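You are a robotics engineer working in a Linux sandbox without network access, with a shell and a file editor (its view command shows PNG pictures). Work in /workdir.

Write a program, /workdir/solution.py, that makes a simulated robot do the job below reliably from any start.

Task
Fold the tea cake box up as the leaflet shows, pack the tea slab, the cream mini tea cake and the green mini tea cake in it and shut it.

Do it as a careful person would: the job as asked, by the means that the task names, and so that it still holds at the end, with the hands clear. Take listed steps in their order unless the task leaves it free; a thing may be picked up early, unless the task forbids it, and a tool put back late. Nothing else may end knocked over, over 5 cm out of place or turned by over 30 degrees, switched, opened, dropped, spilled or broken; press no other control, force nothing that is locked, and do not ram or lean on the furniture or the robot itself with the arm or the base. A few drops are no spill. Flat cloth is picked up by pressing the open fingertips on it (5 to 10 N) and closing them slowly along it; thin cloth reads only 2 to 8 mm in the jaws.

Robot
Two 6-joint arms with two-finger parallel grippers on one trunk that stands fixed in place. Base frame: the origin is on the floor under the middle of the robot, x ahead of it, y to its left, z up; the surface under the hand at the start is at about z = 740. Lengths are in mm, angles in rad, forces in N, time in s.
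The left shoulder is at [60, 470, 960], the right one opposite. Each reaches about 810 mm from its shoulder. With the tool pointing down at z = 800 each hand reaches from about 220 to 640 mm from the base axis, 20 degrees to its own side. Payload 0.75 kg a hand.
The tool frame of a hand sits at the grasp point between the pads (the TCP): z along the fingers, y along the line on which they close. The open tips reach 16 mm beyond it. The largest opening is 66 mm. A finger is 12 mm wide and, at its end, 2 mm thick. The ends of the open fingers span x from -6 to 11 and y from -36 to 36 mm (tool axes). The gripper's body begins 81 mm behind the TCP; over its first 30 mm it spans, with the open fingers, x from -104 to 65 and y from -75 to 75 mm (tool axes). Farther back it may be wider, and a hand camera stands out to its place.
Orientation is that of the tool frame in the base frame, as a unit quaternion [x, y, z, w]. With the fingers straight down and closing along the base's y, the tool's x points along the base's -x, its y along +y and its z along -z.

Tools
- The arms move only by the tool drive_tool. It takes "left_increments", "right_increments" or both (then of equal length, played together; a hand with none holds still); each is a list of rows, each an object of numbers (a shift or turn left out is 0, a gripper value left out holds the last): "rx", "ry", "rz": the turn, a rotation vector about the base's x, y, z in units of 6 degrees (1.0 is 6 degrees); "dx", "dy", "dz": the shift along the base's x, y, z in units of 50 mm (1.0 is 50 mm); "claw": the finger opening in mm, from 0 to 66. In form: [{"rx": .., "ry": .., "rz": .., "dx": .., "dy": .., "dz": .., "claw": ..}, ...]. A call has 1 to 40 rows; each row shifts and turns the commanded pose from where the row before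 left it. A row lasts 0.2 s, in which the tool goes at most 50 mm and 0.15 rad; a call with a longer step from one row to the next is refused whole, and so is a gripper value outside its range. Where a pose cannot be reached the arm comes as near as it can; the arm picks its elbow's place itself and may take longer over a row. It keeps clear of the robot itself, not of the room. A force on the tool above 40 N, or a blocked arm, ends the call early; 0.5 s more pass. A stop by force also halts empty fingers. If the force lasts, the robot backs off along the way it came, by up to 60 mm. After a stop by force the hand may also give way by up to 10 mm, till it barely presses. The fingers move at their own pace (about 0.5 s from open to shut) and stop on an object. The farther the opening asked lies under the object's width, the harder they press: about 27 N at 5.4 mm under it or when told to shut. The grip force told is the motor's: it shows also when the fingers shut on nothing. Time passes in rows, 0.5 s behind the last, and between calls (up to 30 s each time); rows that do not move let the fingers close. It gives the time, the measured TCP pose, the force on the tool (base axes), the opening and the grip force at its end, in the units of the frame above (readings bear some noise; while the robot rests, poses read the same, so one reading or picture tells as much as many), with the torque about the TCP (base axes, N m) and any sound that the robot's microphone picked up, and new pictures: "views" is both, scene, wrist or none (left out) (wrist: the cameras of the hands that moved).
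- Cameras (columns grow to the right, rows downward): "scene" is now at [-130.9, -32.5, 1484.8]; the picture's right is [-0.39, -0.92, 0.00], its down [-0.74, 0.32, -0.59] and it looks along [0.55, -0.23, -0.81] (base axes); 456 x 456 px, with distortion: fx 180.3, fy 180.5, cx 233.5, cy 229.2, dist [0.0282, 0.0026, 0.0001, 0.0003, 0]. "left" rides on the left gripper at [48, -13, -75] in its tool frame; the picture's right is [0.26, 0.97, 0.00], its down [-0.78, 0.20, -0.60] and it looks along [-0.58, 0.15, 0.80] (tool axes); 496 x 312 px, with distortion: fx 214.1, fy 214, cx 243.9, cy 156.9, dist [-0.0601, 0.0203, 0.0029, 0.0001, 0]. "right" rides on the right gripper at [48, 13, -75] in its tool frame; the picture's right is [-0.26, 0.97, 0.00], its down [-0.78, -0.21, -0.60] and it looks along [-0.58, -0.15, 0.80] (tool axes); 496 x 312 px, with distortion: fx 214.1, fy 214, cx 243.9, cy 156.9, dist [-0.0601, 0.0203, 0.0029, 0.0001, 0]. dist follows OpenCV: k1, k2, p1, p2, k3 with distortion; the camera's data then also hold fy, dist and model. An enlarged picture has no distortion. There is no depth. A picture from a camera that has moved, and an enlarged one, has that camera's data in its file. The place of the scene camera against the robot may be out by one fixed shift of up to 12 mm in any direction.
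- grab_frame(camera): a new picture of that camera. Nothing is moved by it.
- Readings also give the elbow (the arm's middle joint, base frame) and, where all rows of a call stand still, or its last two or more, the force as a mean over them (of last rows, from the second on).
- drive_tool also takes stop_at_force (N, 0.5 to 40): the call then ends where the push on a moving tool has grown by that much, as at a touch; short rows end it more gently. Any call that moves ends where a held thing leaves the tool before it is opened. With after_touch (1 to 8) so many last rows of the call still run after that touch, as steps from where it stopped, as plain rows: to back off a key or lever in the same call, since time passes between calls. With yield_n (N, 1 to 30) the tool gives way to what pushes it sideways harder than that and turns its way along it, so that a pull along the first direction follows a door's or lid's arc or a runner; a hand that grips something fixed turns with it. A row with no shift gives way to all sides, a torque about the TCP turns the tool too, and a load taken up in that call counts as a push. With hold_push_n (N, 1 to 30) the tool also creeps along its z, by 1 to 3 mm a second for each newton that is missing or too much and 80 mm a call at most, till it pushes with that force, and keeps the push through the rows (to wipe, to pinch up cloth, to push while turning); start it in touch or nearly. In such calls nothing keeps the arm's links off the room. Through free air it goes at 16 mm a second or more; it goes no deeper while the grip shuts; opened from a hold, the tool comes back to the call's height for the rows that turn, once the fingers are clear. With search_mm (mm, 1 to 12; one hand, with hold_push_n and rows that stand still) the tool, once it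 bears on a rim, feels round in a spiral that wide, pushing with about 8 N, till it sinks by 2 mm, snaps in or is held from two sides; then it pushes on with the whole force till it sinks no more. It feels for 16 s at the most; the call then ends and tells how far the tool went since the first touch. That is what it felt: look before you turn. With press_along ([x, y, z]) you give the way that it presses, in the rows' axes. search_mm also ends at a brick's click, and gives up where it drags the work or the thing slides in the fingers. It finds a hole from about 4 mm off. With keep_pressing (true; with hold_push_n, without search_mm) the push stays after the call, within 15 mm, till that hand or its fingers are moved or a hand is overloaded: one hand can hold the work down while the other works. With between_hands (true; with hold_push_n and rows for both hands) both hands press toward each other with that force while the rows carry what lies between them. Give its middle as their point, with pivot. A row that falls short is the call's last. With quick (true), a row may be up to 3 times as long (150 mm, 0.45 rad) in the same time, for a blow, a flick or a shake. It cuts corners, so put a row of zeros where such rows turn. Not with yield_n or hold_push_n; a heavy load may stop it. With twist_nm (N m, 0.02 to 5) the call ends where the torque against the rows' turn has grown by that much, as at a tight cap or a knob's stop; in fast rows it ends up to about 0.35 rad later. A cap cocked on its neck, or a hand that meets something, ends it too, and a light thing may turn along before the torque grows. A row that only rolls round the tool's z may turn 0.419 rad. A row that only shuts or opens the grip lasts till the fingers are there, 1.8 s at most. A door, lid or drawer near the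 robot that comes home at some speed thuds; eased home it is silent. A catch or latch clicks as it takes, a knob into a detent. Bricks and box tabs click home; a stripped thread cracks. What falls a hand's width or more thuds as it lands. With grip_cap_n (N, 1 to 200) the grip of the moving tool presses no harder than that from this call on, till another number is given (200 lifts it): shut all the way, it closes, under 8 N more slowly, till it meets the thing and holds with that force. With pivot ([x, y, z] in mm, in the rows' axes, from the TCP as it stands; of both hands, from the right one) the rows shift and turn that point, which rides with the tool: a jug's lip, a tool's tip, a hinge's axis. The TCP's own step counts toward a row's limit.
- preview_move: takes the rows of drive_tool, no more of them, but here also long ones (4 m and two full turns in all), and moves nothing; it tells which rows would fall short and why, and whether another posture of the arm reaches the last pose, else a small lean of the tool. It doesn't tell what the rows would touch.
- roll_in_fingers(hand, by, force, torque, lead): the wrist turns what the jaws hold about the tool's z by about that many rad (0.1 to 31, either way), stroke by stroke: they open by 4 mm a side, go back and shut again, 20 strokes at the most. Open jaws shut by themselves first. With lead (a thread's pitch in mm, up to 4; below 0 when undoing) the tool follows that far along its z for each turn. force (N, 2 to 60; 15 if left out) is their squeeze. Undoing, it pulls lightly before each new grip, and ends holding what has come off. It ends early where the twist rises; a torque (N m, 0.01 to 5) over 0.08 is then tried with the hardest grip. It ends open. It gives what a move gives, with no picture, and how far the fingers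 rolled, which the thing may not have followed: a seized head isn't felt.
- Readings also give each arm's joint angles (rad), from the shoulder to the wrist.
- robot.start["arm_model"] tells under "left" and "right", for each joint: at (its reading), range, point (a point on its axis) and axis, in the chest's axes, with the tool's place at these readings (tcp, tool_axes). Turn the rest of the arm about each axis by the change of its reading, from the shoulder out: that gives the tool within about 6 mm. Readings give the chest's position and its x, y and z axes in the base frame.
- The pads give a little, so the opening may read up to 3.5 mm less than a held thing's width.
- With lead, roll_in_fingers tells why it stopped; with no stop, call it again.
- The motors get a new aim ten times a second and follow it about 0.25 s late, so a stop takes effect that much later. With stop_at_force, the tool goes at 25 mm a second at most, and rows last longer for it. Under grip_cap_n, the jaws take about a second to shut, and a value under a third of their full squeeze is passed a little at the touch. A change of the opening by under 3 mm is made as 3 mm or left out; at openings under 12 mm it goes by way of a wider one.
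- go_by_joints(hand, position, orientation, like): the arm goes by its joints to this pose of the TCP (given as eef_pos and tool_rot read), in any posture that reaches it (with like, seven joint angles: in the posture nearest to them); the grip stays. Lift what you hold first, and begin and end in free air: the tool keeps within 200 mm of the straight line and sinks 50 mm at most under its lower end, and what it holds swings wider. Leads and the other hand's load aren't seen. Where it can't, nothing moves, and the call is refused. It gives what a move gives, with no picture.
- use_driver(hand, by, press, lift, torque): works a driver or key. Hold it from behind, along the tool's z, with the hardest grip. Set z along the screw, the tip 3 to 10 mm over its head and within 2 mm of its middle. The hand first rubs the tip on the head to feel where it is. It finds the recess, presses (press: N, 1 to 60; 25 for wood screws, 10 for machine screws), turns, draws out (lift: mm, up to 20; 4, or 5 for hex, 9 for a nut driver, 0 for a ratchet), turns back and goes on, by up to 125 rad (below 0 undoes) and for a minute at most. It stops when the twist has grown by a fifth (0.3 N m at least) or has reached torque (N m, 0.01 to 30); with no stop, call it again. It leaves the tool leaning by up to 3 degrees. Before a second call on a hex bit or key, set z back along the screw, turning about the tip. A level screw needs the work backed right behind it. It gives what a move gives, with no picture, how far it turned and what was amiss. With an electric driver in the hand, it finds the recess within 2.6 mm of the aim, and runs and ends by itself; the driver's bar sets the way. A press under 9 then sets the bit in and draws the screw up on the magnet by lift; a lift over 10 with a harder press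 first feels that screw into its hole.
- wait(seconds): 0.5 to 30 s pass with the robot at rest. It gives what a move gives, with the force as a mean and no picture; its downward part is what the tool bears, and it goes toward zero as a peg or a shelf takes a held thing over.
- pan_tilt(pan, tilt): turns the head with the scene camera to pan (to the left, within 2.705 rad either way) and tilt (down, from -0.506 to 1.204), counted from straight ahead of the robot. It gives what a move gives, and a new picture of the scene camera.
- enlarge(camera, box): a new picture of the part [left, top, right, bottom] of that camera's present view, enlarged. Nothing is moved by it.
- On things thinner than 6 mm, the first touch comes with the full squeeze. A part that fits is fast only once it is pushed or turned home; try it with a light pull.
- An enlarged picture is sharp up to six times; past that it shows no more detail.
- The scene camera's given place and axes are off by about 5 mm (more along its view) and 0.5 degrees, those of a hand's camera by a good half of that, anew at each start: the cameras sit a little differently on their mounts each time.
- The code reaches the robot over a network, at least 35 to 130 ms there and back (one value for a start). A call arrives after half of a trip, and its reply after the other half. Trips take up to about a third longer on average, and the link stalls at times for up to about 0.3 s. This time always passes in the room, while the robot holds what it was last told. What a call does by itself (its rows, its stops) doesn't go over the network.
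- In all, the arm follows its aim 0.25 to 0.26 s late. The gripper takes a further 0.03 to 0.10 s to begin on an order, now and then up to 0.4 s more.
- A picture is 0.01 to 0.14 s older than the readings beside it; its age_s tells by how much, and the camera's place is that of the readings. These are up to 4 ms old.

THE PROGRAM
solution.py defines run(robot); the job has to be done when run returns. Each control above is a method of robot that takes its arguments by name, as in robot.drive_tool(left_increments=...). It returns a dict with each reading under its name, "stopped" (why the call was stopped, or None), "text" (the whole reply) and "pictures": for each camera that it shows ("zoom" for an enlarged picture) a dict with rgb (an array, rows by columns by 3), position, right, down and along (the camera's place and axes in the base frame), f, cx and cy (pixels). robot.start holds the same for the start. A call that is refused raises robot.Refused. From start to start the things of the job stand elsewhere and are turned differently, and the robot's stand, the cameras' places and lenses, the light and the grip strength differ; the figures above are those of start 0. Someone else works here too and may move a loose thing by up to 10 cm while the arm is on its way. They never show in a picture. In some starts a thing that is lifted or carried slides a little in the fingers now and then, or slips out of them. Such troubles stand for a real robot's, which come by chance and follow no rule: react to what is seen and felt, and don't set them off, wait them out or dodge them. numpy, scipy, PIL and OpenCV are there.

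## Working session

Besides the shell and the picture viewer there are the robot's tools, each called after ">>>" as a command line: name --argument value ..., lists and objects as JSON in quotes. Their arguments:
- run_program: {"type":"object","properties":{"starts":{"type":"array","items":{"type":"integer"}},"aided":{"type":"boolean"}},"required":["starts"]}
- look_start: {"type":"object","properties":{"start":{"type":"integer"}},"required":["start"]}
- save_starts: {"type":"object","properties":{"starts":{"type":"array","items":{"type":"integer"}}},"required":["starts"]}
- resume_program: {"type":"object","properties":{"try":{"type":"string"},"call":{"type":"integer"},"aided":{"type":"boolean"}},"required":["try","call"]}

Start 0 reads:
time: 0.0
left_eef_pos: [345.3, 75.2, 1027.3]
left_tool_rot: [0.002, 1.0, 0.009, -0.007]
left_force: [-0.1, 0.3, -0.5]
left_torque: [0.04, 0.0, 0.02]
left_opening: 66.0
left_gripper_force: 0.1
left_joint angles: [0.944, 0.489, 0.0, 0.981, 0.0, 1.696, 0.939]
left_elbow: [172.9, 313.1, 1197.1]
right_eef_pos: [462.5, -309.7, 982.4]
right_tool_rot: [-0.002, 1.0, -0.002, -0.01]
right_force: [0.4, -0.1, 0.8]
right_torque: [0.02, 0.0, 0.01]
right_opening: 66.0
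right_gripper_force: 0.1
right_joint angles: [0.379, 0.284, 0.0, 1.452, 0.003, 1.426, 0.374]
right_elbow: [191.1, -418.1, 1230.9]
chest position: [0.3, 0.1, 959.8]
chest axes: [[1.0, 0.0, 0.0], [0.0, 1.0, 0.0], [0.0, 0.0, 1.0]]
head pan, tilt: [-0.403, 0.937]
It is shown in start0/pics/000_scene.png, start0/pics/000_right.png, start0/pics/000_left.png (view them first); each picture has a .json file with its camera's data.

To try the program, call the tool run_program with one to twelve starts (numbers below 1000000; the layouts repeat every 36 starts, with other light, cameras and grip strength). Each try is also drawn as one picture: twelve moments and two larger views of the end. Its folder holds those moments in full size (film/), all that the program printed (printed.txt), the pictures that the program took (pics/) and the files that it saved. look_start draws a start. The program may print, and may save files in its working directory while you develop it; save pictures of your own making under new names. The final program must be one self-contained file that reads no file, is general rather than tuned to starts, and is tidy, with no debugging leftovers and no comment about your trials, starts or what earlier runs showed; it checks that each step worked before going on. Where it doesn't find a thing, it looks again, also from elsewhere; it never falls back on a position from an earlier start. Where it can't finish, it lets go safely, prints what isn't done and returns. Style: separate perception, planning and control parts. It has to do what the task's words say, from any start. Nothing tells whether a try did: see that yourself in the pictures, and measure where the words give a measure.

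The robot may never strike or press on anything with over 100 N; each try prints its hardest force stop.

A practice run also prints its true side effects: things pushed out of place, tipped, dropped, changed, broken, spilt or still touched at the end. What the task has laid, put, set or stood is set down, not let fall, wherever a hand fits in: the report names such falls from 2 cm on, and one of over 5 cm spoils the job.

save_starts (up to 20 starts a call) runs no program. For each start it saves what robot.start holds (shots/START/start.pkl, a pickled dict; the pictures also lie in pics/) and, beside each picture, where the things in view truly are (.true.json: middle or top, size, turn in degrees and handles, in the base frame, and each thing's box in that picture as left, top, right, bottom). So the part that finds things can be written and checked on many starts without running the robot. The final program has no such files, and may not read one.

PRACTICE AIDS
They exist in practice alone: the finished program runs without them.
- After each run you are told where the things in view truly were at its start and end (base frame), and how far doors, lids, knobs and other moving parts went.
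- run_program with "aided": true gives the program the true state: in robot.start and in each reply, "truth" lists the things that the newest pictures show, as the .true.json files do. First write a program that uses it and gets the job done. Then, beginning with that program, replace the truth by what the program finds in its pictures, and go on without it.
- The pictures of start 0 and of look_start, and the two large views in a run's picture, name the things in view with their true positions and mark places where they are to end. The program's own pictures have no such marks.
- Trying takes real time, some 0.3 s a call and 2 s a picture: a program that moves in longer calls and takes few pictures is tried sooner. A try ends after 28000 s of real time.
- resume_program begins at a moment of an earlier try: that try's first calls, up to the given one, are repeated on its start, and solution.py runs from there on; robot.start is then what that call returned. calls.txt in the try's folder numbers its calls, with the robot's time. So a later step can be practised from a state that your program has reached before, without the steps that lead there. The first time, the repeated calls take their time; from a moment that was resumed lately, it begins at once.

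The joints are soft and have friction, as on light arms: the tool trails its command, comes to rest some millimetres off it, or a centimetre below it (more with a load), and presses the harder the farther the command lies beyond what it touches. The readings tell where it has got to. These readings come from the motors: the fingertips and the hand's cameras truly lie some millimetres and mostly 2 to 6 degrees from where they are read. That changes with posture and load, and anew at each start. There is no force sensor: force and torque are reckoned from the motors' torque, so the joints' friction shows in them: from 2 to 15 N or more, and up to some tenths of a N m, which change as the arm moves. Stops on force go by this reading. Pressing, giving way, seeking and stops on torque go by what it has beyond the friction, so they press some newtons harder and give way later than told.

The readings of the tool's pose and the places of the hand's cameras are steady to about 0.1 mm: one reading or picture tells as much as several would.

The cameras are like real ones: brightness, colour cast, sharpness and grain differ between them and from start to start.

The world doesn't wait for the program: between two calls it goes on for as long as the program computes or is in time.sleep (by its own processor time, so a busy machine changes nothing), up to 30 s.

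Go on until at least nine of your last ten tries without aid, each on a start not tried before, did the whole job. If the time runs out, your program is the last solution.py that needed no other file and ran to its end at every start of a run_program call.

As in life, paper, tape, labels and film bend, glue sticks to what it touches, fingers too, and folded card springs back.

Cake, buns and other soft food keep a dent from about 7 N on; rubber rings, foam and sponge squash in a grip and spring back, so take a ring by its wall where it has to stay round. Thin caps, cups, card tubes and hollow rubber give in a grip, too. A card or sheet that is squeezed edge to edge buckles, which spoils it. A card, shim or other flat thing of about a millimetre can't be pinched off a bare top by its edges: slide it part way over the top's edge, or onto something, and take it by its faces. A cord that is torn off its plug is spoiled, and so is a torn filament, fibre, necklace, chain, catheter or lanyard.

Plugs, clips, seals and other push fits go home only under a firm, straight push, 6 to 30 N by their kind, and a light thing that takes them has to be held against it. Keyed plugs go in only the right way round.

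```bash
cd /workdir; ls -laR . | head -50; cat start0/pics/*.json; nproc; free -g; python3 -c "import sys, cv2, scipy, numpy; print(sys.version, cv2.__version__, scipy.__version__, numpy.__version__)"; pip list 2>/dev/null
```

```text
.:
total 16
drwxr-xr-x  4 agent agent 4096 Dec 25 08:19 .
drwxr-xr-x 22 root  root  4096 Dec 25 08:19 ..
drwxr-xr-x  2 agent agent 4096 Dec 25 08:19 pics
drwxr-xr-x  3 agent agent 4096 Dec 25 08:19 start0

./pics:
total 8
drwxr-xr-x 2 agent agent 4096 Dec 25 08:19 .
drwxr-xr-x 4 agent agent 4096 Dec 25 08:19 ..

./start0:
total 12
drwxr-xr-x 3 agent agent 4096 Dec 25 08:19 .
drwxr-xr-x 4 agent agent 4096 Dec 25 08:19 ..
drwxr-xr-x 2 agent agent 4096 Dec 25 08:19 pics

./start0/pics:
total 688
drwxr-xr-x 2 agent agent   4096 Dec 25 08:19 .
drwxr-xr-x 3 agent agent   4096 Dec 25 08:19 ..
-rw-r--r-- 1 agent agent    271 Jan  1  1970 000_left.json
-rw-r--r-- 1 agent agent 202071 Jan  1  1970 000_left.png
-rw-r--r-- 1 agent agent    277 Jan  1  1970 000_right.json
-rw-r--r-- 1 agent agent 179084 Jan  1  1970 000_right.png
-rw-r--r-- 1 agent agent    274 Jan  1  1970 000_scene.json
-rw-r--r-- 1 agent agent 296651 Jan  1  1970 000_scene.png
{"position": [298.2, 61.5, 1102.9], "right": [-0.2501, 0.968, 0.023], "down": [0.7854, 0.1889, 0.5894], "along": [0.5662, 0.1655, -0.8074], "f": 214.1, "cx": 243.9, "cy": 156.9, "fy": 214.0, "dist": [-0.0601, 0.0203, 0.0029, 0.0001, 0], "model": "radial", "age_s": 0.031}{"position": [414.8, -296.9, 1057.7], "right": [0.2548, 0.9669, -0.0079], "down": [0.7872, -0.2027, 0.5824], "along": [0.5616, -0.1546, -0.8129], "f": 214.1, "cx": 243.9, "cy": 156.9, "fy": 214.0, "dist": [-0.0601, 0.0203, 0.0029, 0.0001, 0], "model": "radial", "age_s": 0.044}{"position": [-130.9, -32.5, 1484.8], "right": [-0.3929, -0.9196, 0.0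], "down": [-0.7407, 0.3164, -0.5927], "along": [0.545, -0.2328, -0.8054], "f": 180.3, "cx": 233.5, "cy": 229.2, "fy": 180.5, "dist": [0.0282, 0.0026, 0.0001, 0.0003, 0], "model": "radial", "age_s": 0.051}2
               total        used        free      shared  buff/cache   available
Mem:               3           0           3           0           0           3
Swap:              0           0           0
3.13.15 (main, Aug  5 2026, 12:25:43) [GCC 15.3.0] 4.12.0 1.16.1 2.3.5
```

View /workdir/start0/pics/000_scene.png

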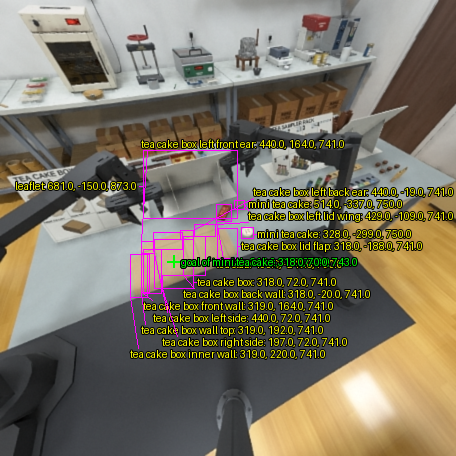

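View /workdir/start0/pics/000_right.png

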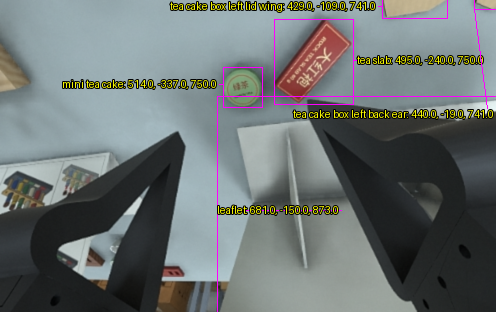

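View /workdir/start0/pics/000_left.png

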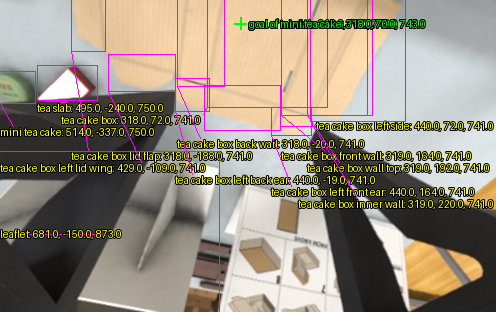

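>>> save_starts --starts '[0,1,2,3,4,5,6,7,8,9,10,11]'

```text
shots/0: start.pkl, pics/000_scene.true.json, pics/000_right.true.json, pics/000_left.true.json
shots/1: start.pkl, pics/000_scene.true.json, pics/000_right.true.json, pics/000_left.true.json
shots/2: start.pkl, pics/000_scene.true.json, pics/000_right.true.json, pics/000_left.true.json
shots/3: start.pkl, pics/000_scene.true.json, pics/000_right.true.json, pics/000_left.true.json
shots/4: start.pkl, pics/000_scene.true.json, pics/000_right.true.json, pics/000_left.true.json
shots/5: start.pkl, pics/000_scene.true.json, pics/000_right.true.json, pics/000_left.true.json
shots/6: start.pkl, pics/000_scene.true.json, pics/000_right.true.json, pics/000_left.true.json
shots/7: start.pkl, pics/000_scene.true.json, pics/000_right.true.json, pics/000_left.true.json
shots/8: start.pkl, pics/000_scene.true.json, pics/000_right.true.json, pics/000_left.true.json
shots/9: start.pkl, pics/000_scene.true.json, pics/000_right.true.json, pics/000_left.true.json
shots/10: start.pkl, pics/000_scene.true.json, pics/000_right.true.json, pics/000_left.true.json
shots/11: start.pkl, pics/000_scene.true.json, pics/000_right.true.json, pics/000_left.true.json
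```

```bash
cd /workdir; ls -R shots/0; cat shots/0/pics/000_scene.true.json; echo; python3 -c "
import pickle
d=pickle.load(open('shots/0/start.pkl','rb'))
for k,v in d.items():
    if k=='pictures':
        for kk,vv in v.items(): print(kk,{a:(b if a!='rgb' else b.shape) for a,b in vv.items()})
    else: print(k,':',v)
"
```

```text
shots/0:
pics
start.pkl

shots/0/pics:
000_left.json
000_left.png
000_left.true.json
000_right.json
000_right.png
000_right.true.json
000_scene.json
000_scene.png
000_scene.true.json
{"time_s": 0.0, "things": [{"name": "tea cake box", "centre": [318.0, 72.0, 741.0], "size": [193.0, 133.0, 3.0], "yaw": 180.0, "tilt": 0, "foot_top_z": [740.0, 743.0], "box": [154, 239, 193, 288]}, {"name": "tea slab", "centre": [495.0, -240.0, 750.0], "size": [100.0, 46.0, 20.0], "yaw": -43.0, "tilt": 0, "foot_top_z": [740.0, 760.0], "box": [216, 204, 231, 221]}, {"name": "tea cake box inside", "top": [318.0, 70.0, 743.0], "size": [166.0, 96.0], "yaw": 180.0}, {"name": "mini tea cake", "centre": [328.0, -299.0, 750.0], "size": [56.0, 56.0, 21.0], "yaw": 177.0, "tilt": 0, "foot_top_z": [740.0, 761.0], "box": [241, 227, 253, 238]}, {"name": "mini tea cake", "centre": [514.0, -337.0, 750.0], "size": [56.0, 56.0, 21.0], "yaw": 97.0, "tilt": 0, "foot_top_z": [740.0, 761.0], "box": [234, 200, 244, 209]}, {"name": "tea cake box back wall", "centre": [318.0, -20.0, 741.0], "moves": "turns", "axis": [-1.0, 0.0, 0.0], "pivot": [318.0, 5.0, 741.0], "now": -0.0, "shut_open": [90.0, 0.0], "box": [183, 236, 205, 275]}, {"name": "tea cake box front wall", "centre": [319.0, 164.0, 741.0], "moves": "turns", "axis": [1.0, 0.0, 0.0], "pivot": [319.0, 139.0, 741.0], "now": -0.0, "shut_open": [90.0, 0.0], "box": [143, 249, 161, 293]}, {"name": "tea cake box left side", "centre":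 [440.0, 72.0, 741.0], "moves": "turns", "axis": [0.0, -1.0, 0.0], "pivot": [415.0, 72.0, 741.0], "now": 0.0, "shut_open": [90.0, 0.0], "box": [153, 232, 182, 249]}, {"name": "tea cake box lid flap", "centre": [318.0, -188.0, 741.0], "handles": [[318.0, -202.0, 741.0]], "moves": "turns", "axis": [-1.0, 0.0, 0.0], "pivot": [318.0, -168.0, 741.0], "now": 0.0, "shut_open": [90.0, 0.0], "box": [217, 228, 237, 258]}, {"name": "tea cake box wall top", "centre": [319.0, 192.0, 741.0], "moves": "turns", "axis": [1.0, 0.0, 0.0], "pivot": [319.0, 189.0, 741.0], "now": -0.0, "shut_open": [90.0, 0.0], "box": [141, 254, 149, 292]}, {"name": "tea cake box left lid wing", "centre": [429.0, -109.0, 741.0], "handles": [[444.0, -121.0, 741.0]], "moves": "turns", "axis": [0.0, -1.0, 0.0], "pivot": [410.0, -106.0, 741.0], "now": 0.0, "shut_open": [90.0, 0.0], "box": [194, 224, 215, 236]}, {"name": "tea cake box left back ear", "centre": [440.0, -19.0, 741.0], "handles": [[430.0, -41.0, 741.0]], "moves": "turns", "axis": [-1.0, 0.0, 0.0], "pivot": [441.0, 9.0, 741.0], "now": 0.0, "shut_open": [90.0, 0.0], "box": [180, 230, 193, 239]}, {"name": "tea cake box right side", "centre": [197.0, 72.0, 741.0], "moves": "turns", "axis": [0.0, 1.0, 0.0], "pivot": [222.0, 72.0, 741.0], "now": -0.0, "shut_open": [90.0, 0.0], "box": [162, 275, 193, 288]}, {"name": "tea cake box left front ear", "centre": [440.0, 164.0, 741.0], "handles": [[430.0, 187.0, 741.0]], "moves": "turns", "axis": [1.0, 0.0, 0.0], "pivot": [441.0, 135.0, 741.0], "now": -0.0, "shut_open": [90.0, 0.0], "box": [141, 241, 154, 253]}, {"name": "leaflet", "centre": [681.0, -150.0, 873.0], "size": [420.0, 193.0, 265.0], "yaw": 90.0, "tilt": 0, "foot_top_z": [740.0, 1005.0], "box": [143, 150, 237, 218]}, {"name": "tea cake box inner wall",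 "centre": [319.0, 220.0, 741.0], "handles": [[319.0, 237.0, 741.0]], "moves": "turns", "axis": [1.0, 0.0, 0.0], "pivot": [319.0, 195.0, 741.0], "now": -0.0, "shut_open": [90.0, 0.0], "box": [130, 254, 147, 297]}]}
stopped : None
text : time: 0.0
left_eef_pos: [345.3, 75.2, 1027.3]
left_tool_rot: [0.002, 1.0, 0.009, -0.007]
left_force: [-0.1, 0.3, -0.5]
left_torque: [0.04, 0.0, 0.02]
left_opening: 66.0
left_gripper_force: 0.1
left_joint angles: [0.944, 0.489, 0.0, 0.981, 0.0, 1.696, 0.939]
left_elbow: [172.9, 313.1, 1197.1]
right_eef_pos: [462.5, -309.7, 982.4]
right_tool_rot: [-0.002, 1.0, -0.002, -0.01]
right_force: [0.4, -0.1, 0.8]
right_torque: [0.02, 0.0, 0.01]
right_opening: 66.0
right_gripper_force: 0.1
right_joint angles: [0.379, 0.284, 0.0, 1.452, 0.003, 1.426, 0.374]
right_elbow: [191.1, -418.1, 1230.9]
chest position: [0.3, 0.1, 959.8]
chest axes: [[1.0, 0.0, 0.0], [0.0, 1.0, 0.0], [0.0, 0.0, 1.0]]
head pan, tilt: [-0.403, 0.937]
time : 0.0
left_eef_pos : [345.3, 75.2, 1027.3]
left_tool_rot : [0.002, 1.0, 0.009, -0.007]
left_force : [-0.1, 0.3, -0.5]
left_torque : [0.04, 0.0, 0.02]
left_opening : 66.0
left_gripper_force : 0.1
left_joint angles : [0.944, 0.489, 0.0, 0.981, 0.0, 1.696, 0.939]
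left_elbow : [172.9, 313.1, 1197.1]
right_eef_pos : [462.5, -309.7, 982.4]
right_tool_rot : [-0.002, 1.0, -0.002, -0.01]
right_force : [0.4, -0.1, 0.8]
right_torque : [0.02, 0.0, 0.01]
right_opening : 66.0
right_gripper_force : 0.1
right_joint angles : [0.379, 0.284, 0.0, 1.452, 0.003, 1.426, 0.374]
right_elbow : [191.1, -418.1, 1230.9]
chest position : [0.3, 0.1, 959.8]
chest axes : [[1.0, 0.0, 0.0], [0.0, 1.0, 0.0], [0.0, 0.0, 1.0]]
head pan, tilt : [-0.403, 0.937]
scene {'position': array([-130.9,  -32.5, 1484.8]), 'right': array([-0.3929, -0.9196,  0.    ]), 'down': array([-0.7407,  0.3164, -0.5927]), 'along': array([ 0.545 , -0.2328, -0.8054]), 'f': 180.3, 'cx': 233.5, 'cy': 229.2, 'fy': 180.5, 'dist': array([0.0282, 0.0026, 0.0001, 0.0003, 0.    ]), 'model': 'radial', 'age_s': 0.051, 'rgb': (456, 456, 3)}
right {'position': array([ 414.8, -296.9, 1057.7]), 'right': array([ 0.2548,  0.9669, -0.0079]), 'down': array([ 0.7872, -0.2027,  0.5824]), 'along': array([ 0.5616, -0.1546, -0.8129]), 'f': 214.1, 'cx': 243.9, 'cy': 156.9, 'fy': 214.0, 'dist': array([-0.0601,  0.0203,  0.0029,  0.0001,  0.    ]), 'model': 'radial', 'age_s': 0.044, 'rgb': (312, 496, 3)}
left {'position': array([ 298.2,   61.5, 1102.9]), 'right': array([-0.2501,  0.968 ,  0.023 ]), 'down': array([0.7854, 0.1889, 0.5894]), 'along': array([ 0.5662,  0.1655, -0.8074]), 'f': 214.1, 'cx': 243.9, 'cy': 156.9, 'fy': 214.0, 'dist': array([-0.0601,  0.0203,  0.0029,  0.0001,  0.    ]), 'model': 'radial', 'age_s': 0.031, 'rgb': (312, 496, 3)}
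arm_model : {'left': {'at': [0.94492, 0.48869, 0.0, 0.9814, 0.0007, 1.69594, 0.93969], 'range': [[-3.05433, 3.05433], [-1.81514, 1.22173], [0.0, 0.0], [0.03491, 3.10669], [-3.05433, 3.05433], [-1.8326, 2.19911], [-3.05433, 3.05433]], 'point': [[60.0, 470.0, -48.1], [60.0, 470.0, 0.0], [60.0, 470.0, 0.0], [173.3, 313.3, 236.9], [289.9, 152.0, 257.1], [348.2, 71.4, 267.1], [346.6, 73.4, 162.4]], 'axis': [[0.0, 0.0, -1.0], [0.8104, 0.5859, 0.0], [0.0, 0.0, 0.0], [0.8104, 0.5859, 0.0], [-0.5829, 0.8063, -0.1006], [0.8104, 0.5858, -0.0007], [0.0149, -0.0194, 0.9997]], 'slides': [False, False, False, False, False, False, False], 'tcp': [345.3, 75.3, 67.4], 'tool_axes': [[-0.9999, 0.0043, 0.0142], [0.0046, 0.9998, 0.0193], [-0.0141, 0.0194, -0.9997]]}, 'right': {'at': [0.37804, 0.28379, 0.0, 1.45176, 0.00384, 1.42576, 0.37402], 'range': [[-3.05433, 3.05433], [-1.81514, 1.22173], [0.0, 0.0], [0.03491, 3.10669], [-3.05433, 3.05433], [-1.8326, 2.19911], [-3.05433, 3.05433]], 'point': [[60.0, -470.0, -48.0], [60.0, -470.0, 0.0], [60.0, -470.0, 0.0], [191.2, -417.9, 271.3], [374.5, -345.1, 238.6], [466.2, -308.7, 222.2], [464.2, -309.1, 117.4]], 'axis': [[0.0, 0.0, 1.0], [-0.3691, 0.9294, 0.0], [0.0, 0.0, 0.0], [-0.3691, 0.9294, 0.0], [0.9168, 0.3641, -0.1639], [-0.3685, 0.9296, 0.0038], [-0.0197, -0.0037, -0.9998]], 'slides': [False, False, False, False, False, False, False], 'tcp': [462.4, -309.4, 22.5], 'tool_axes': [[-0.9998, -0.0027, 0.0189], [-0.0027, 1.0, -0.0037], [-0.0189, -0.0037, -0.9998]]}}
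```

```bash
cd /workdir; python3 -c "
import cv2, numpy as np, json
ims=[cv2.imread(f'shots/{i}/pics/000_scene.png') for i in range(12)]
cv2.imwrite('/tmp/a.png', np.vstack([np.hstack(ims[i*3:i*3+3]) for i in range(2)]))
cv2.imwrite('/tmp/b.png', np.vstack([np.hstack(ims[i*3:i*3+3]) for i in range(2,4)]))
for i in range(12):
    print(i)
    seen={}
    for c in ['scene','left','right']:
        t=json.load(open(f'shots/{i}/pics/000_{c}.true.json'))['things']
        for x in t:
            if x['name'] in ('tea cake box','tea slab','mini tea cake','leaflet') or not x['name'].startswith('tea cake box'):
                seen[(x['name'],tuple(x['centre']))]=(x.get('size'),x.get('yaw'))
    for k,v in seen.items(): print('  ',k,v)
"
```

```text
0
   ('tea cake box', (318.0, 72.0, 741.0)) ([193.0, 133.0, 3.0], 180.0)
   ('tea slab', (495.0, -240.0, 750.0)) ([100.0, 46.0, 20.0], -43.0)
   ('mini tea cake', (328.0, -299.0, 750.0)) ([56.0, 56.0, 21.0], 177.0)
   ('mini tea cake', (514.0, -337.0, 750.0)) ([56.0, 56.0, 21.0], 97.0)
   ('leaflet', (681.0, -150.0, 873.0)) ([420.0, 193.0, 265.0], 90.0)
1
   ('tea cake box', (455.0, 257.0, 741.0)) ([193.0, 133.0, 3.0], 142.0)
   ('tea slab', (436.0, -70.0, 750.0)) ([100.0, 46.0, 20.0], 70.0)
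   ('mini tea cake', (320.0, -108.0, 750.0)) ([56.0, 56.0, 21.0], -62.0)
   ('mini tea cake', (542.0, -185.0, 750.0)) ([56.0, 56.0, 21.0], -139.0)
2
   ('tea cake box', (491.0, 216.0, 741.0)) ([193.0, 133.0, 3.0], 165.0)
   ('tea slab', (582.0, -244.0, 750.0)) ([100.0, 46.0, 20.0], 73.0)
   ('mini tea cake', (412.0, -170.0, 750.0)) ([56.0, 56.0, 21.0], -122.0)
   ('mini tea cake', (465.0, -300.0, 750.0)) ([56.0, 56.0, 21.0], -17.0)
3
   ('tea cake box', (415.0, 174.0, 741.0)) ([193.0, 133.0, 3.0], 158.0)
   ('tea slab', (553.0, -247.0, 750.0)) ([100.0, 46.0, 20.0], -30.0)
   ('mini tea cake', (418.0, -305.0, 750.0)) ([56.0, 56.0, 21.0], 19.0)
   ('mini tea cake', (396.0, -168.0, 750.0)) ([56.0, 56.0, 21.0], -106.0)
4
   ('tea cake box', (359.0, 79.0, 741.0)) ([193.0, 133.0, 3.0], -150.0)
   ('tea slab', (457.0, -324.0, 750.0)) ([100.0, 46.0, 20.0], -74.0)
   ('mini tea cake', (359.0, -229.0, 750.0)) ([56.0, 56.0, 21.0], 10.0)
   ('mini tea cake', (323.0, -350.0, 750.0)) ([56.0, 56.0, 21.0], 165.0)
5
   ('tea cake box', (394.0, 104.0, 741.0)) ([193.0, 133.0, 3.0], 177.0)
   ('tea slab', (381.0, -268.0, 750.0)) ([100.0, 46.0, 20.0], 155.0)
   ('mini tea cake', (490.0, -294.0, 750.0)) ([56.0, 56.0, 21.0], -36.0)
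   ('mini tea cake', (350.0, -437.0, 750.0)) ([56.0, 56.0, 21.0], 154.0)
6
   ('tea cake box', (417.0, 109.0, 741.0)) ([193.0, 133.0, 3.0], 154.0)
   ('tea slab', (578.0, -226.0, 750.0)) ([100.0, 46.0, 20.0], -85.0)
   ('mini tea cake', (441.0, -216.0, 750.0)) ([56.0, 56.0, 21.0], 14.0)
   ('mini tea cake', (354.0, -275.0, 750.0)) ([56.0, 56.0, 21.0], 87.0)
7
   ('tea cake box', (488.0, 251.0, 741.0)) ([193.0, 133.0, 3.0], 154.0)
   ('tea slab', (592.0, -128.0, 750.0)) ([100.0, 46.0, 20.0], 126.0)
   ('mini tea cake', (374.0, -105.0, 750.0)) ([56.0, 56.0, 21.0], 113.0)
   ('mini tea cake', (472.0, -234.0, 750.0)) ([56.0, 56.0, 21.0], 89.0)
8
   ('tea cake box', (343.0, 135.0, 741.0)) ([193.0, 133.0, 3.0], 179.0)
   ('tea slab', (426.0, -229.0, 750.0)) ([100.0, 46.0, 20.0], 161.0)
   ('mini tea cake', (356.0, -328.0, 750.0)) ([56.0, 56.0, 21.0], 5.0)
   ('mini tea cake', (311.0, -215.0, 750.0)) ([56.0, 56.0, 21.0], 135.0)
9
   ('tea cake box', (495.0, 193.0, 741.0)) ([193.0, 133.0, 3.0], 165.0)
   ('tea slab', (622.0, -257.0, 750.0)) ([100.0, 46.0, 20.0], -94.0)
   ('mini tea cake', (388.0, -219.0, 750.0)) ([56.0, 56.0, 21.0], 121.0)
   ('mini tea cake', (609.0, -146.0, 750.0)) ([56.0, 56.0, 21.0], 171.0)
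   ('blue sample tube', (528.0, -660.0, 803.0)) ([25.0, 25.0, 115.0], -90.0)
   ('filling block', (500.0, -720.0, 754.0)) ([170.0, 106.0, 28.0], -90.0)
10
   ('tea cake box', (325.0, 216.0, 741.0)) ([193.0, 133.0, 3.0], -165.0)
   ('tea slab', (450.0, -114.0, 750.0)) ([100.0, 46.0, 20.0], -164.0)
   ('mini tea cake', (336.0, -123.0, 750.0)) ([56.0, 56.0, 21.0], 90.0)
   ('mini tea cake', (364.0, -249.0, 750.0)) ([56.0, 56.0, 21.0], -134.0)
11
   ('tea cake box', (444.0, 122.0, 741.0)) ([193.0, 133.0, 3.0], 161.0)
   ('tea slab', (574.0, -230.0, 750.0)) ([100.0, 46.0, 20.0], 118.0)
   ('mini tea cake', (407.0, -229.0, 750.0)) ([56.0, 56.0, 21.0], 10.0)
   ('mini tea cake', (532.0, -381.0, 750.0)) ([56.0, 56.0, 21.0], -172.0)
```

View /tmp/a.png

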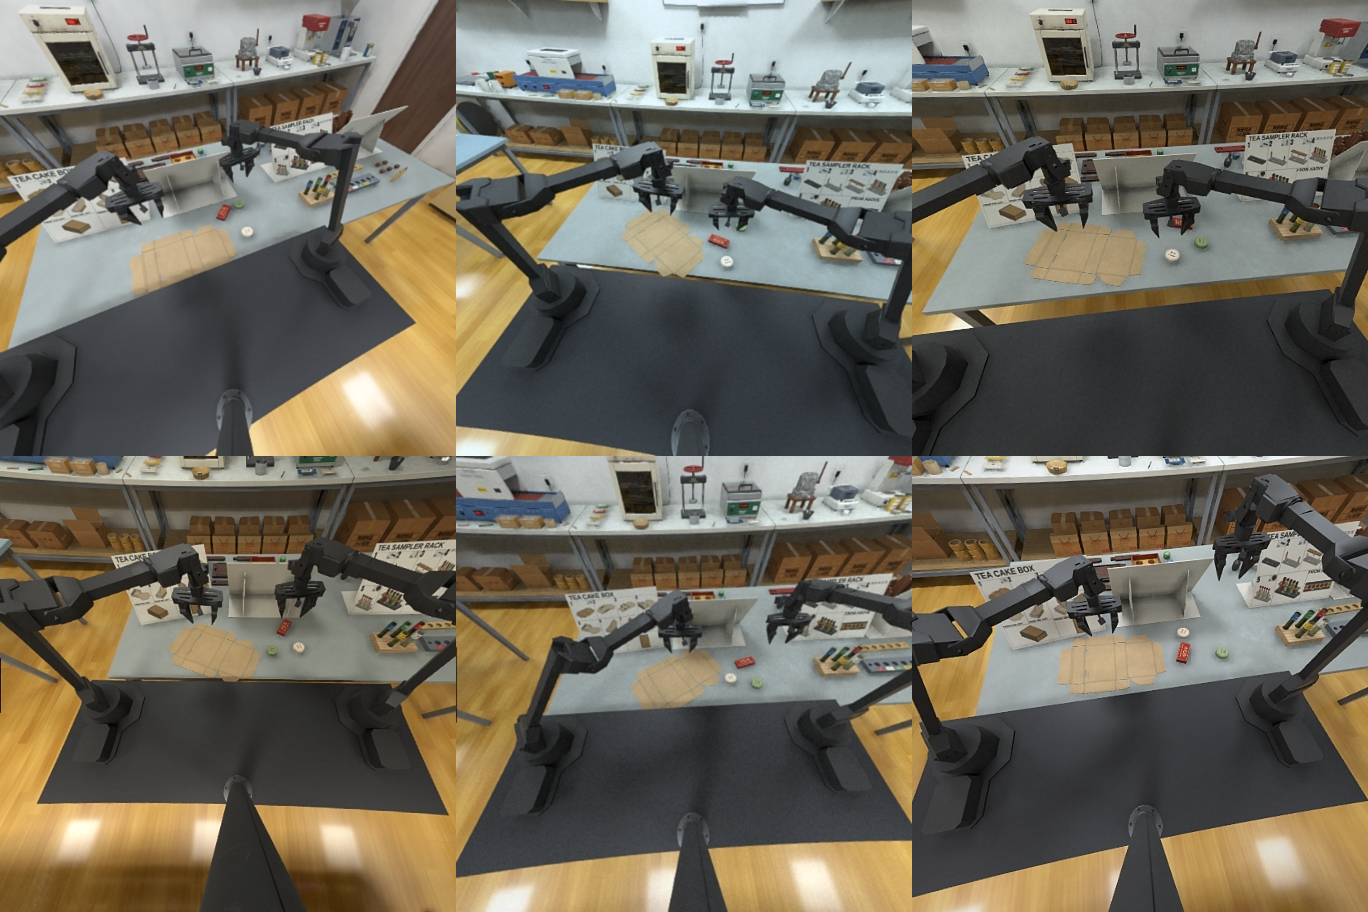

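View /tmp/b.png

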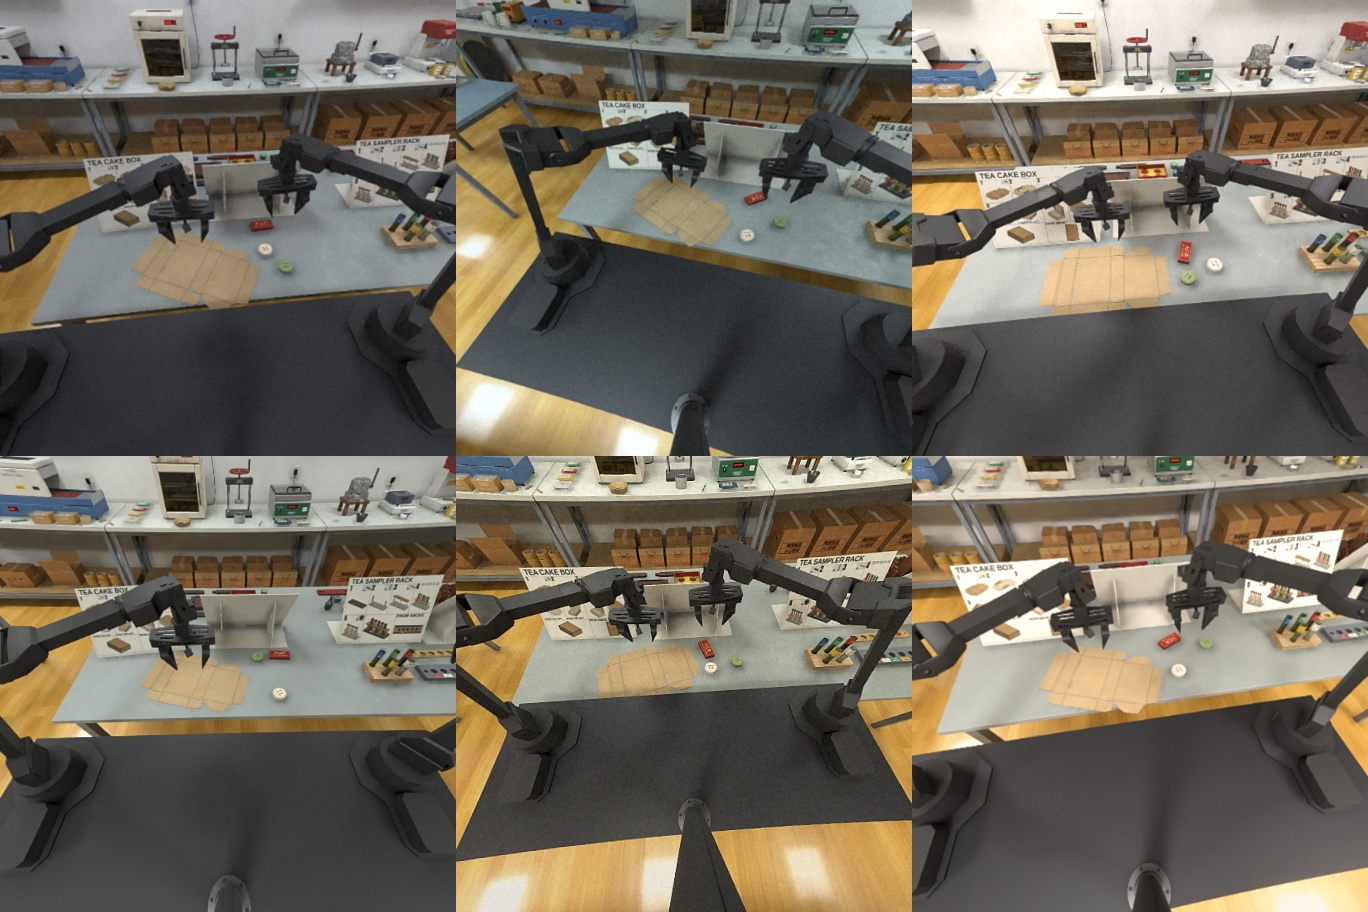

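```bash
cd /workdir; cat > solution.py <<'EOF'
import numpy as np, cv2, json
from scipy.spatial.transform import Rotation as Rot

def save(name, pic):
    cv2.imwrite(name + '.png', cv2.cvtColor(pic['rgb'], cv2.COLOR_RGB2BGR))
    json.dump({k: (v.tolist() if hasattr(v, 'tolist') else v) for k, v in pic.items() if k != 'rgb'}, open(name + '.json', 'w'))

def proj(pic, P):
    d = np.array(P) - pic['position']
    x, y, z = d @ pic['right'], d @ pic['down'], d @ pic['along']
    return pic['cx'] + pic['f'] * x / z, pic['cy'] + pic['f'] * y / z

def run(robot):
    s = robot.start
    print(dir(robot))
    def rows(d, n): return [dict(dx=d[0]/50/n, dy=d[1]/50/n, dz=d[2]/50/n)] * n
    L = np.array([330, 620, 1100]) - s['left_eef_pos']
    R = np.array([330, -520, 1100]) - s['right_eef_pos']
    r = robot.drive_tool(left_increments=rows(L, 20), right_increments=rows(R, 20))
    print(r['text'])
    r = robot.pan_tilt(pan=0.3, tilt=0.7)
    print(r['text'])
    pic = r['pictures']['scene']
    save('s0', pic)
    for i, (P, w) in enumerate([((680, 300, 870), 55), ((680, 400, 900), 25), ((680, 200, 900), 25), ((680, 400, 800), 25), ((680, 200, 800), 25), ((380, 30, 740), 70)]):
        u, v = proj(pic, P)
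        r = robot.enlarge(camera='scene', box=[int(u - w), int(v - w), int(u + w), int(v + w)])
        print(r['text'], r['pictures']['zoom']['rgb'].shape)
        save(f'z{i}', r['pictures']['zoom'])
    print(json.dumps(r.get('truth')))
EOF
```

```text
(no output)
```

>>> run_program --starts '[5]' --aided true

```text
start 5: the program ran to its end; ended at 7 s after 8 calls; force stops 0; side effects: none; picture: runs/002_start5/film.png
truly, at the start (base frame, mm): tea cake box middle [394.0, 104.0, 741.0], turned 177.0 degrees; tea slab middle [381.0, -268.0, 750.0], turned 155.0 degrees; tea cake box inside top [393.0, 102.0, 743.0], turned 177.0 degrees; mini tea cake middle [490.0, -294.0, 750.0], turned -36.0 degrees; mini tea cake middle [350.0, -437.0, 750.0], turned 154.0 degrees; tea cake box back wall middle [389.0, 12.0, 741.0], turned to -0.0 degrees (shut 90.0, open 0.0); tea cake box right back ear middle [268.0, 19.0, 741.0], turned to 0.0 degrees (shut 90.0, open 0.0); tea cake box right side middle [272.0, 110.0, 741.0], turned to 0.0 degrees (shut 90.0, open 0.0); tea cake box lid middle [385.0, -74.0, 741.0], turned to -0.0 degrees (shut 90.0, open 0.0); tea cake box right lid wing middle [274.0, -71.0, 741.0], turned to 0.0 degrees (shut 90.0, open 0.0); tea cake box front wall middle [398.0, 196.0, 741.0], turned to -0.0 degrees (shut 90.0, open 0.0); tea cake box right front ear middle [277.0, 202.0, 741.0], turned to -0.0 degrees (shut 90.0, open 0.0); tea cake box left back ear middle [510.0, 7.0, 741.0], turned to 0.0 degrees (shut 90.0, open 0.0); tea cake box left side middle [515.0, 98.0, 741.0], turned to 0.0 degrees (shut 90.0, open 0.0); tea cake box wall top middle [400.0, 224.0, 741.0], turned to -0.0 degrees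 (shut 90.0, open 0.0); tea cake box left lid wing middle [495.0, -83.0, 741.0], turned to 0.0 degrees (shut 90.0, open 0.0)
truly, at the end (base frame, mm): tea cake box middle [394.0, 104.0, 741.0], turned 177.0 degrees; tea slab middle [381.0, -268.0, 750.0], turned 155.0 degrees; tea cake box inside top [393.0, 102.0, 743.0], turned 177.0 degrees; mini tea cake middle [490.0, -294.0, 750.0], turned -36.0 degrees; mini tea cake middle [350.0, -437.0, 750.0], turned 154.0 degrees; blue sample tube middle [428.0, -760.0, 803.0], turned -90.0 degrees
truly, parts that move: tea cake box back wall turns from 90 (shut) to 0 (open) degrees: -0 at the start, -0 to -0 on the way, -0 at the end; tea cake box right back ear turns from 90 (shut) to 0 (open) degrees: 0 at the start, 0 to 0 on the way, 0 at the end; tea cake box right side turns from 90 (shut) to 0 (open) degrees: 0 at the start, 0 to 0 on the way, 0 at the end; tea cake box lid turns from 90 (shut) to 0 (open) degrees: -0 at the start, -0 to -0 on the way, -0 at the end; tea cake box right lid wing turns from 90 (shut) to 0 (open) degrees: 0 at the start, 0 to 0 on the way, 0 at the end; tea cake box front wall turns from 90 (shut) to 0 (open) degrees: -0 at the start, -0 to -0 on the way, -0 at the end; tea cake box right front ear turns from 90 (shut) to 0 (open) degrees: -0 at the start, -0 to -0 on the way, -0 at the end; tea cake box left back ear turns from 90 (shut) to 0 (open) degrees: 0 at the start, 0 to 0 on the way, 0 at the end
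1]
left_elbow: [71.0, 476.0, 1266.1]
right_eef_pos: [332.8, -518.3, 1101.4]
right_tool_rot: [-0.001, 1.0, 0.003, -0.009]
right_force: [4.8, -0.3, 2.6]
right_torque: [0.04, -0.08, -0.05]
right_opening: 66.0
right_gripper_force: 0.1
right_joint angles: [-0.176, -0.251, 0.0, 1.702, 0.002, 1.71, -0.178]
right_elbow: [42.9, -467.0, 1265.0]
left joints allow a turn about the tool's z of: [2.443, -3.491]
right joints allow a turn about the tool's z of: [3.142, -2.793]
chest position: [-0.0, 0.0, 960.0]
chest axes: [[1.0, 0.0, 0.0], [0.0, 1.0, 0.0], [0.0, 0.0, 1.0]]
head pan, tilt: [-0.162, 1.08]
time: 6.0
left_eef_pos: [329.1, 616.2, 1104.4]
left_tool_rot: [0.002, 1.0, -0.005, -0.009]
left_force: [-3.8, -3.8, -3.4]
left_torque: [0.02, -0.06, 0.06]
left_opening: 66.0
left_gripper_force: 0.1
left_joint angles: [-0.497, -0.154, 0.0, 1.597, 0.0, 1.721, -0.503]
left_elbow: [71.0, 476.0, 1266.1]
right_eef_pos: [332.6, -518.4, 1101.3]
right_tool_rot: [-0.001, 1.0, 0.003, -0.01]
right_force: [4.8, -0.6, 2.5]
right_torque: [0.02, -0.13, -0.03]
right_opening: 66.0
right_gripper_force: 0.1
right_joint angles: [-0.176, -0.251, 0.0, 1.703, 0.002, 1.71, -0.18]
right_elbow: [42.9, -467.0, 1265.0]
chest position: [-0.0, 0.0, 960.0]
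chest axes: [[1.0, 0.0, 0.0], [0.0, 1.0, 0.0], [0.0, 0.0, 1.0]]
head pan, tilt: [0.3, 0.7]
4.16 times; it has an f, cx and cy of its own (456, 456, 3)
9.13 times; it has an f, cx and cy of its own (456, 456, 3)
9.12 times; it has an f, cx and cy of its own (456, 456, 3)
9.13 times; it has an f, cx and cy of its own (456, 456, 3)
9.12 times; it has an f, cx and cy of its own (456, 456, 3)
3.28 times; it has an f, cx and cy of its own (456, 456, 3)
[{"name": "tea cake box", "centre": [394.0, 104.0, 741.0], "size": [193.0, 133.0, 3.0], "yaw": 177.0, "tilt": 0, "foot_top_z": [740.0, 743.0]}, {"name": "tea slab", "centre": [381.0, -268.0, 750.0], "size": [100.0, 46.0, 20.0], "yaw": 155.0, "tilt": 0, "foot_top_z": [740.0, 760.0]}, {"name": "tea cake box inside", "top": [393.0, 102.0, 743.0], "size": [166.0, 96.0], "yaw": 177.0}, {"name": "mini tea cake", "centre": [490.0, -294.0, 750.0], "size": [56.0, 56.0, 21.0], "yaw": -36.0, "tilt": 0, "foot_top_z": [740.0, 761.0]}, {"name": "mini tea cake", "centre": [350.0, -437.0, 750.0], "size": [56.0, 56.0, 21.0], "yaw": 154.0, "tilt": 0, "foot_top_z": [740.0, 761.0]}, {"name": "blue sample tube", "centre": [428.0, -760.0, 803.0], "size": [25.0, 25.0, 115.0], "yaw": -90.0, "tilt": 0, "foot_top_z": [746.0, 861.0]}]
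```

```bash
cd /workdir; ls -R runs/002_start5; cat runs/002_start5/printed.txt | head -30; cat runs/002_start5/calls.txt; cd runs/002_start5; python3 -c "
import cv2, numpy as np
ims=[cv2.imread(f'z{i}.png') for i in range(6)]
cv2.imwrite('/tmp/a.png', np.vstack([np.hstack(ims[i*3:i*3+3]) for i in range(2)]))"
```

```text
runs/002_start5:
calls.txt
film
film.png
pics
printed.txt
s0.json
s0.png
solution.py
z0.json
z0.png
z1.json
z1.png
z2.json
z2.png
z3.json
z3.png
z4.json
z4.png
z5.json
z5.png

runs/002_start5/film:
00_0s.png
01_0s.png
02_0s.png
03_6s.png
04_6s.png
05_6s.png
06_6s.png
07_6s.png
08_6s.png
09_7s.png
10_7s.png
11_7s.png

runs/002_start5/pics:
000_left.json
000_left.png
000_right.json
000_right.png
000_scene.json
000_scene.png
002_scene.json
002_scene.png
003_zoom.json
003_zoom.png
004_zoom.json
004_zoom.png
005_zoom.json
005_zoom.png
006_zoom.json
006_zoom.png
007_zoom.json
007_zoom.png
008_zoom.json
008_zoom.png
['Refused', '__class__', '__delattr__', '__dict__', '__dir__', '__doc__', '__eq__', '__firstlineno__', '__format__', '__ge__', '__getattr__', '__getattribute__', '__getstate__', '__gt__', '__hash__', '__init__', '__init_subclass__', '__le__', '__lt__', '__module__', '__ne__', '__new__', '__reduce__', '__reduce_ex__', '__repr__', '__setattr__', '__sizeof__', '__static_attributes__', '__str__', '__subclasshook__', '__weakref__', '_answer', '_n', 'start']
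time: 4.6
left_eef_pos: [328.9, 615.9, 1104.0]
left_tool_rot: [0.002, 1.0, -0.005, -0.01]
left_force: [-3.7, -2.9, -4.0]
left_torque: [-0.05, -0.07, 0.02]
left_opening: 66.0
left_gripper_force: 0.0
left_joint angles: [-0.497, -0.155, 0.0, 1.599, 0.0, 1.719, -0.501]
left_elbow: [71.0, 476.0, 1266.1]
right_eef_pos: [332.8, -518.3, 1101.4]
right_tool_rot: [-0.001, 1.0, 0.003, -0.009]
right_force: [4.8, -0.3, 2.6]
right_torque: [0.04, -0.08, -0.05]
right_opening: 66.0
right_gripper_force: 0.1
right_joint angles: [-0.176, -0.251, 0.0, 1.702, 0.002, 1.71, -0.178]
right_elbow: [42.9, -467.0, 1265.0]
left joints allow a turn about the tool's z of: [2.443, -3.491]
right joints allow a turn about the tool's z of: [3.142, -2.793]
chest position: [-0.0, 0.0, 960.0]
chest axes: [[1.0, 0.0, 0.0], [0.0, 1.0, 0.0], [0.0, 0.0, 1.0]]
head pan, tilt: [-0.162, 1.08]
time: 6.0
left_eef_pos: [329.1, 616.2, 1104.4]
left_tool_rot: [0.002, 1.0, -0.005, -0.009]
left_force: [-3.8, -3.8, -3.4]
left_torque: [0.02, -0.06, 0.06]
left_opening: 66.0
left_gripper_force: 0.1
1 4.6 s drive_tool
2 6.0 s pan_tilt
3 6.1 s enlarge
4 6.2 s enlarge
5 6.2 s enlarge
6 6.5 s enlarge
7 6.6 s enlarge
8 6.7 s enlarge
```

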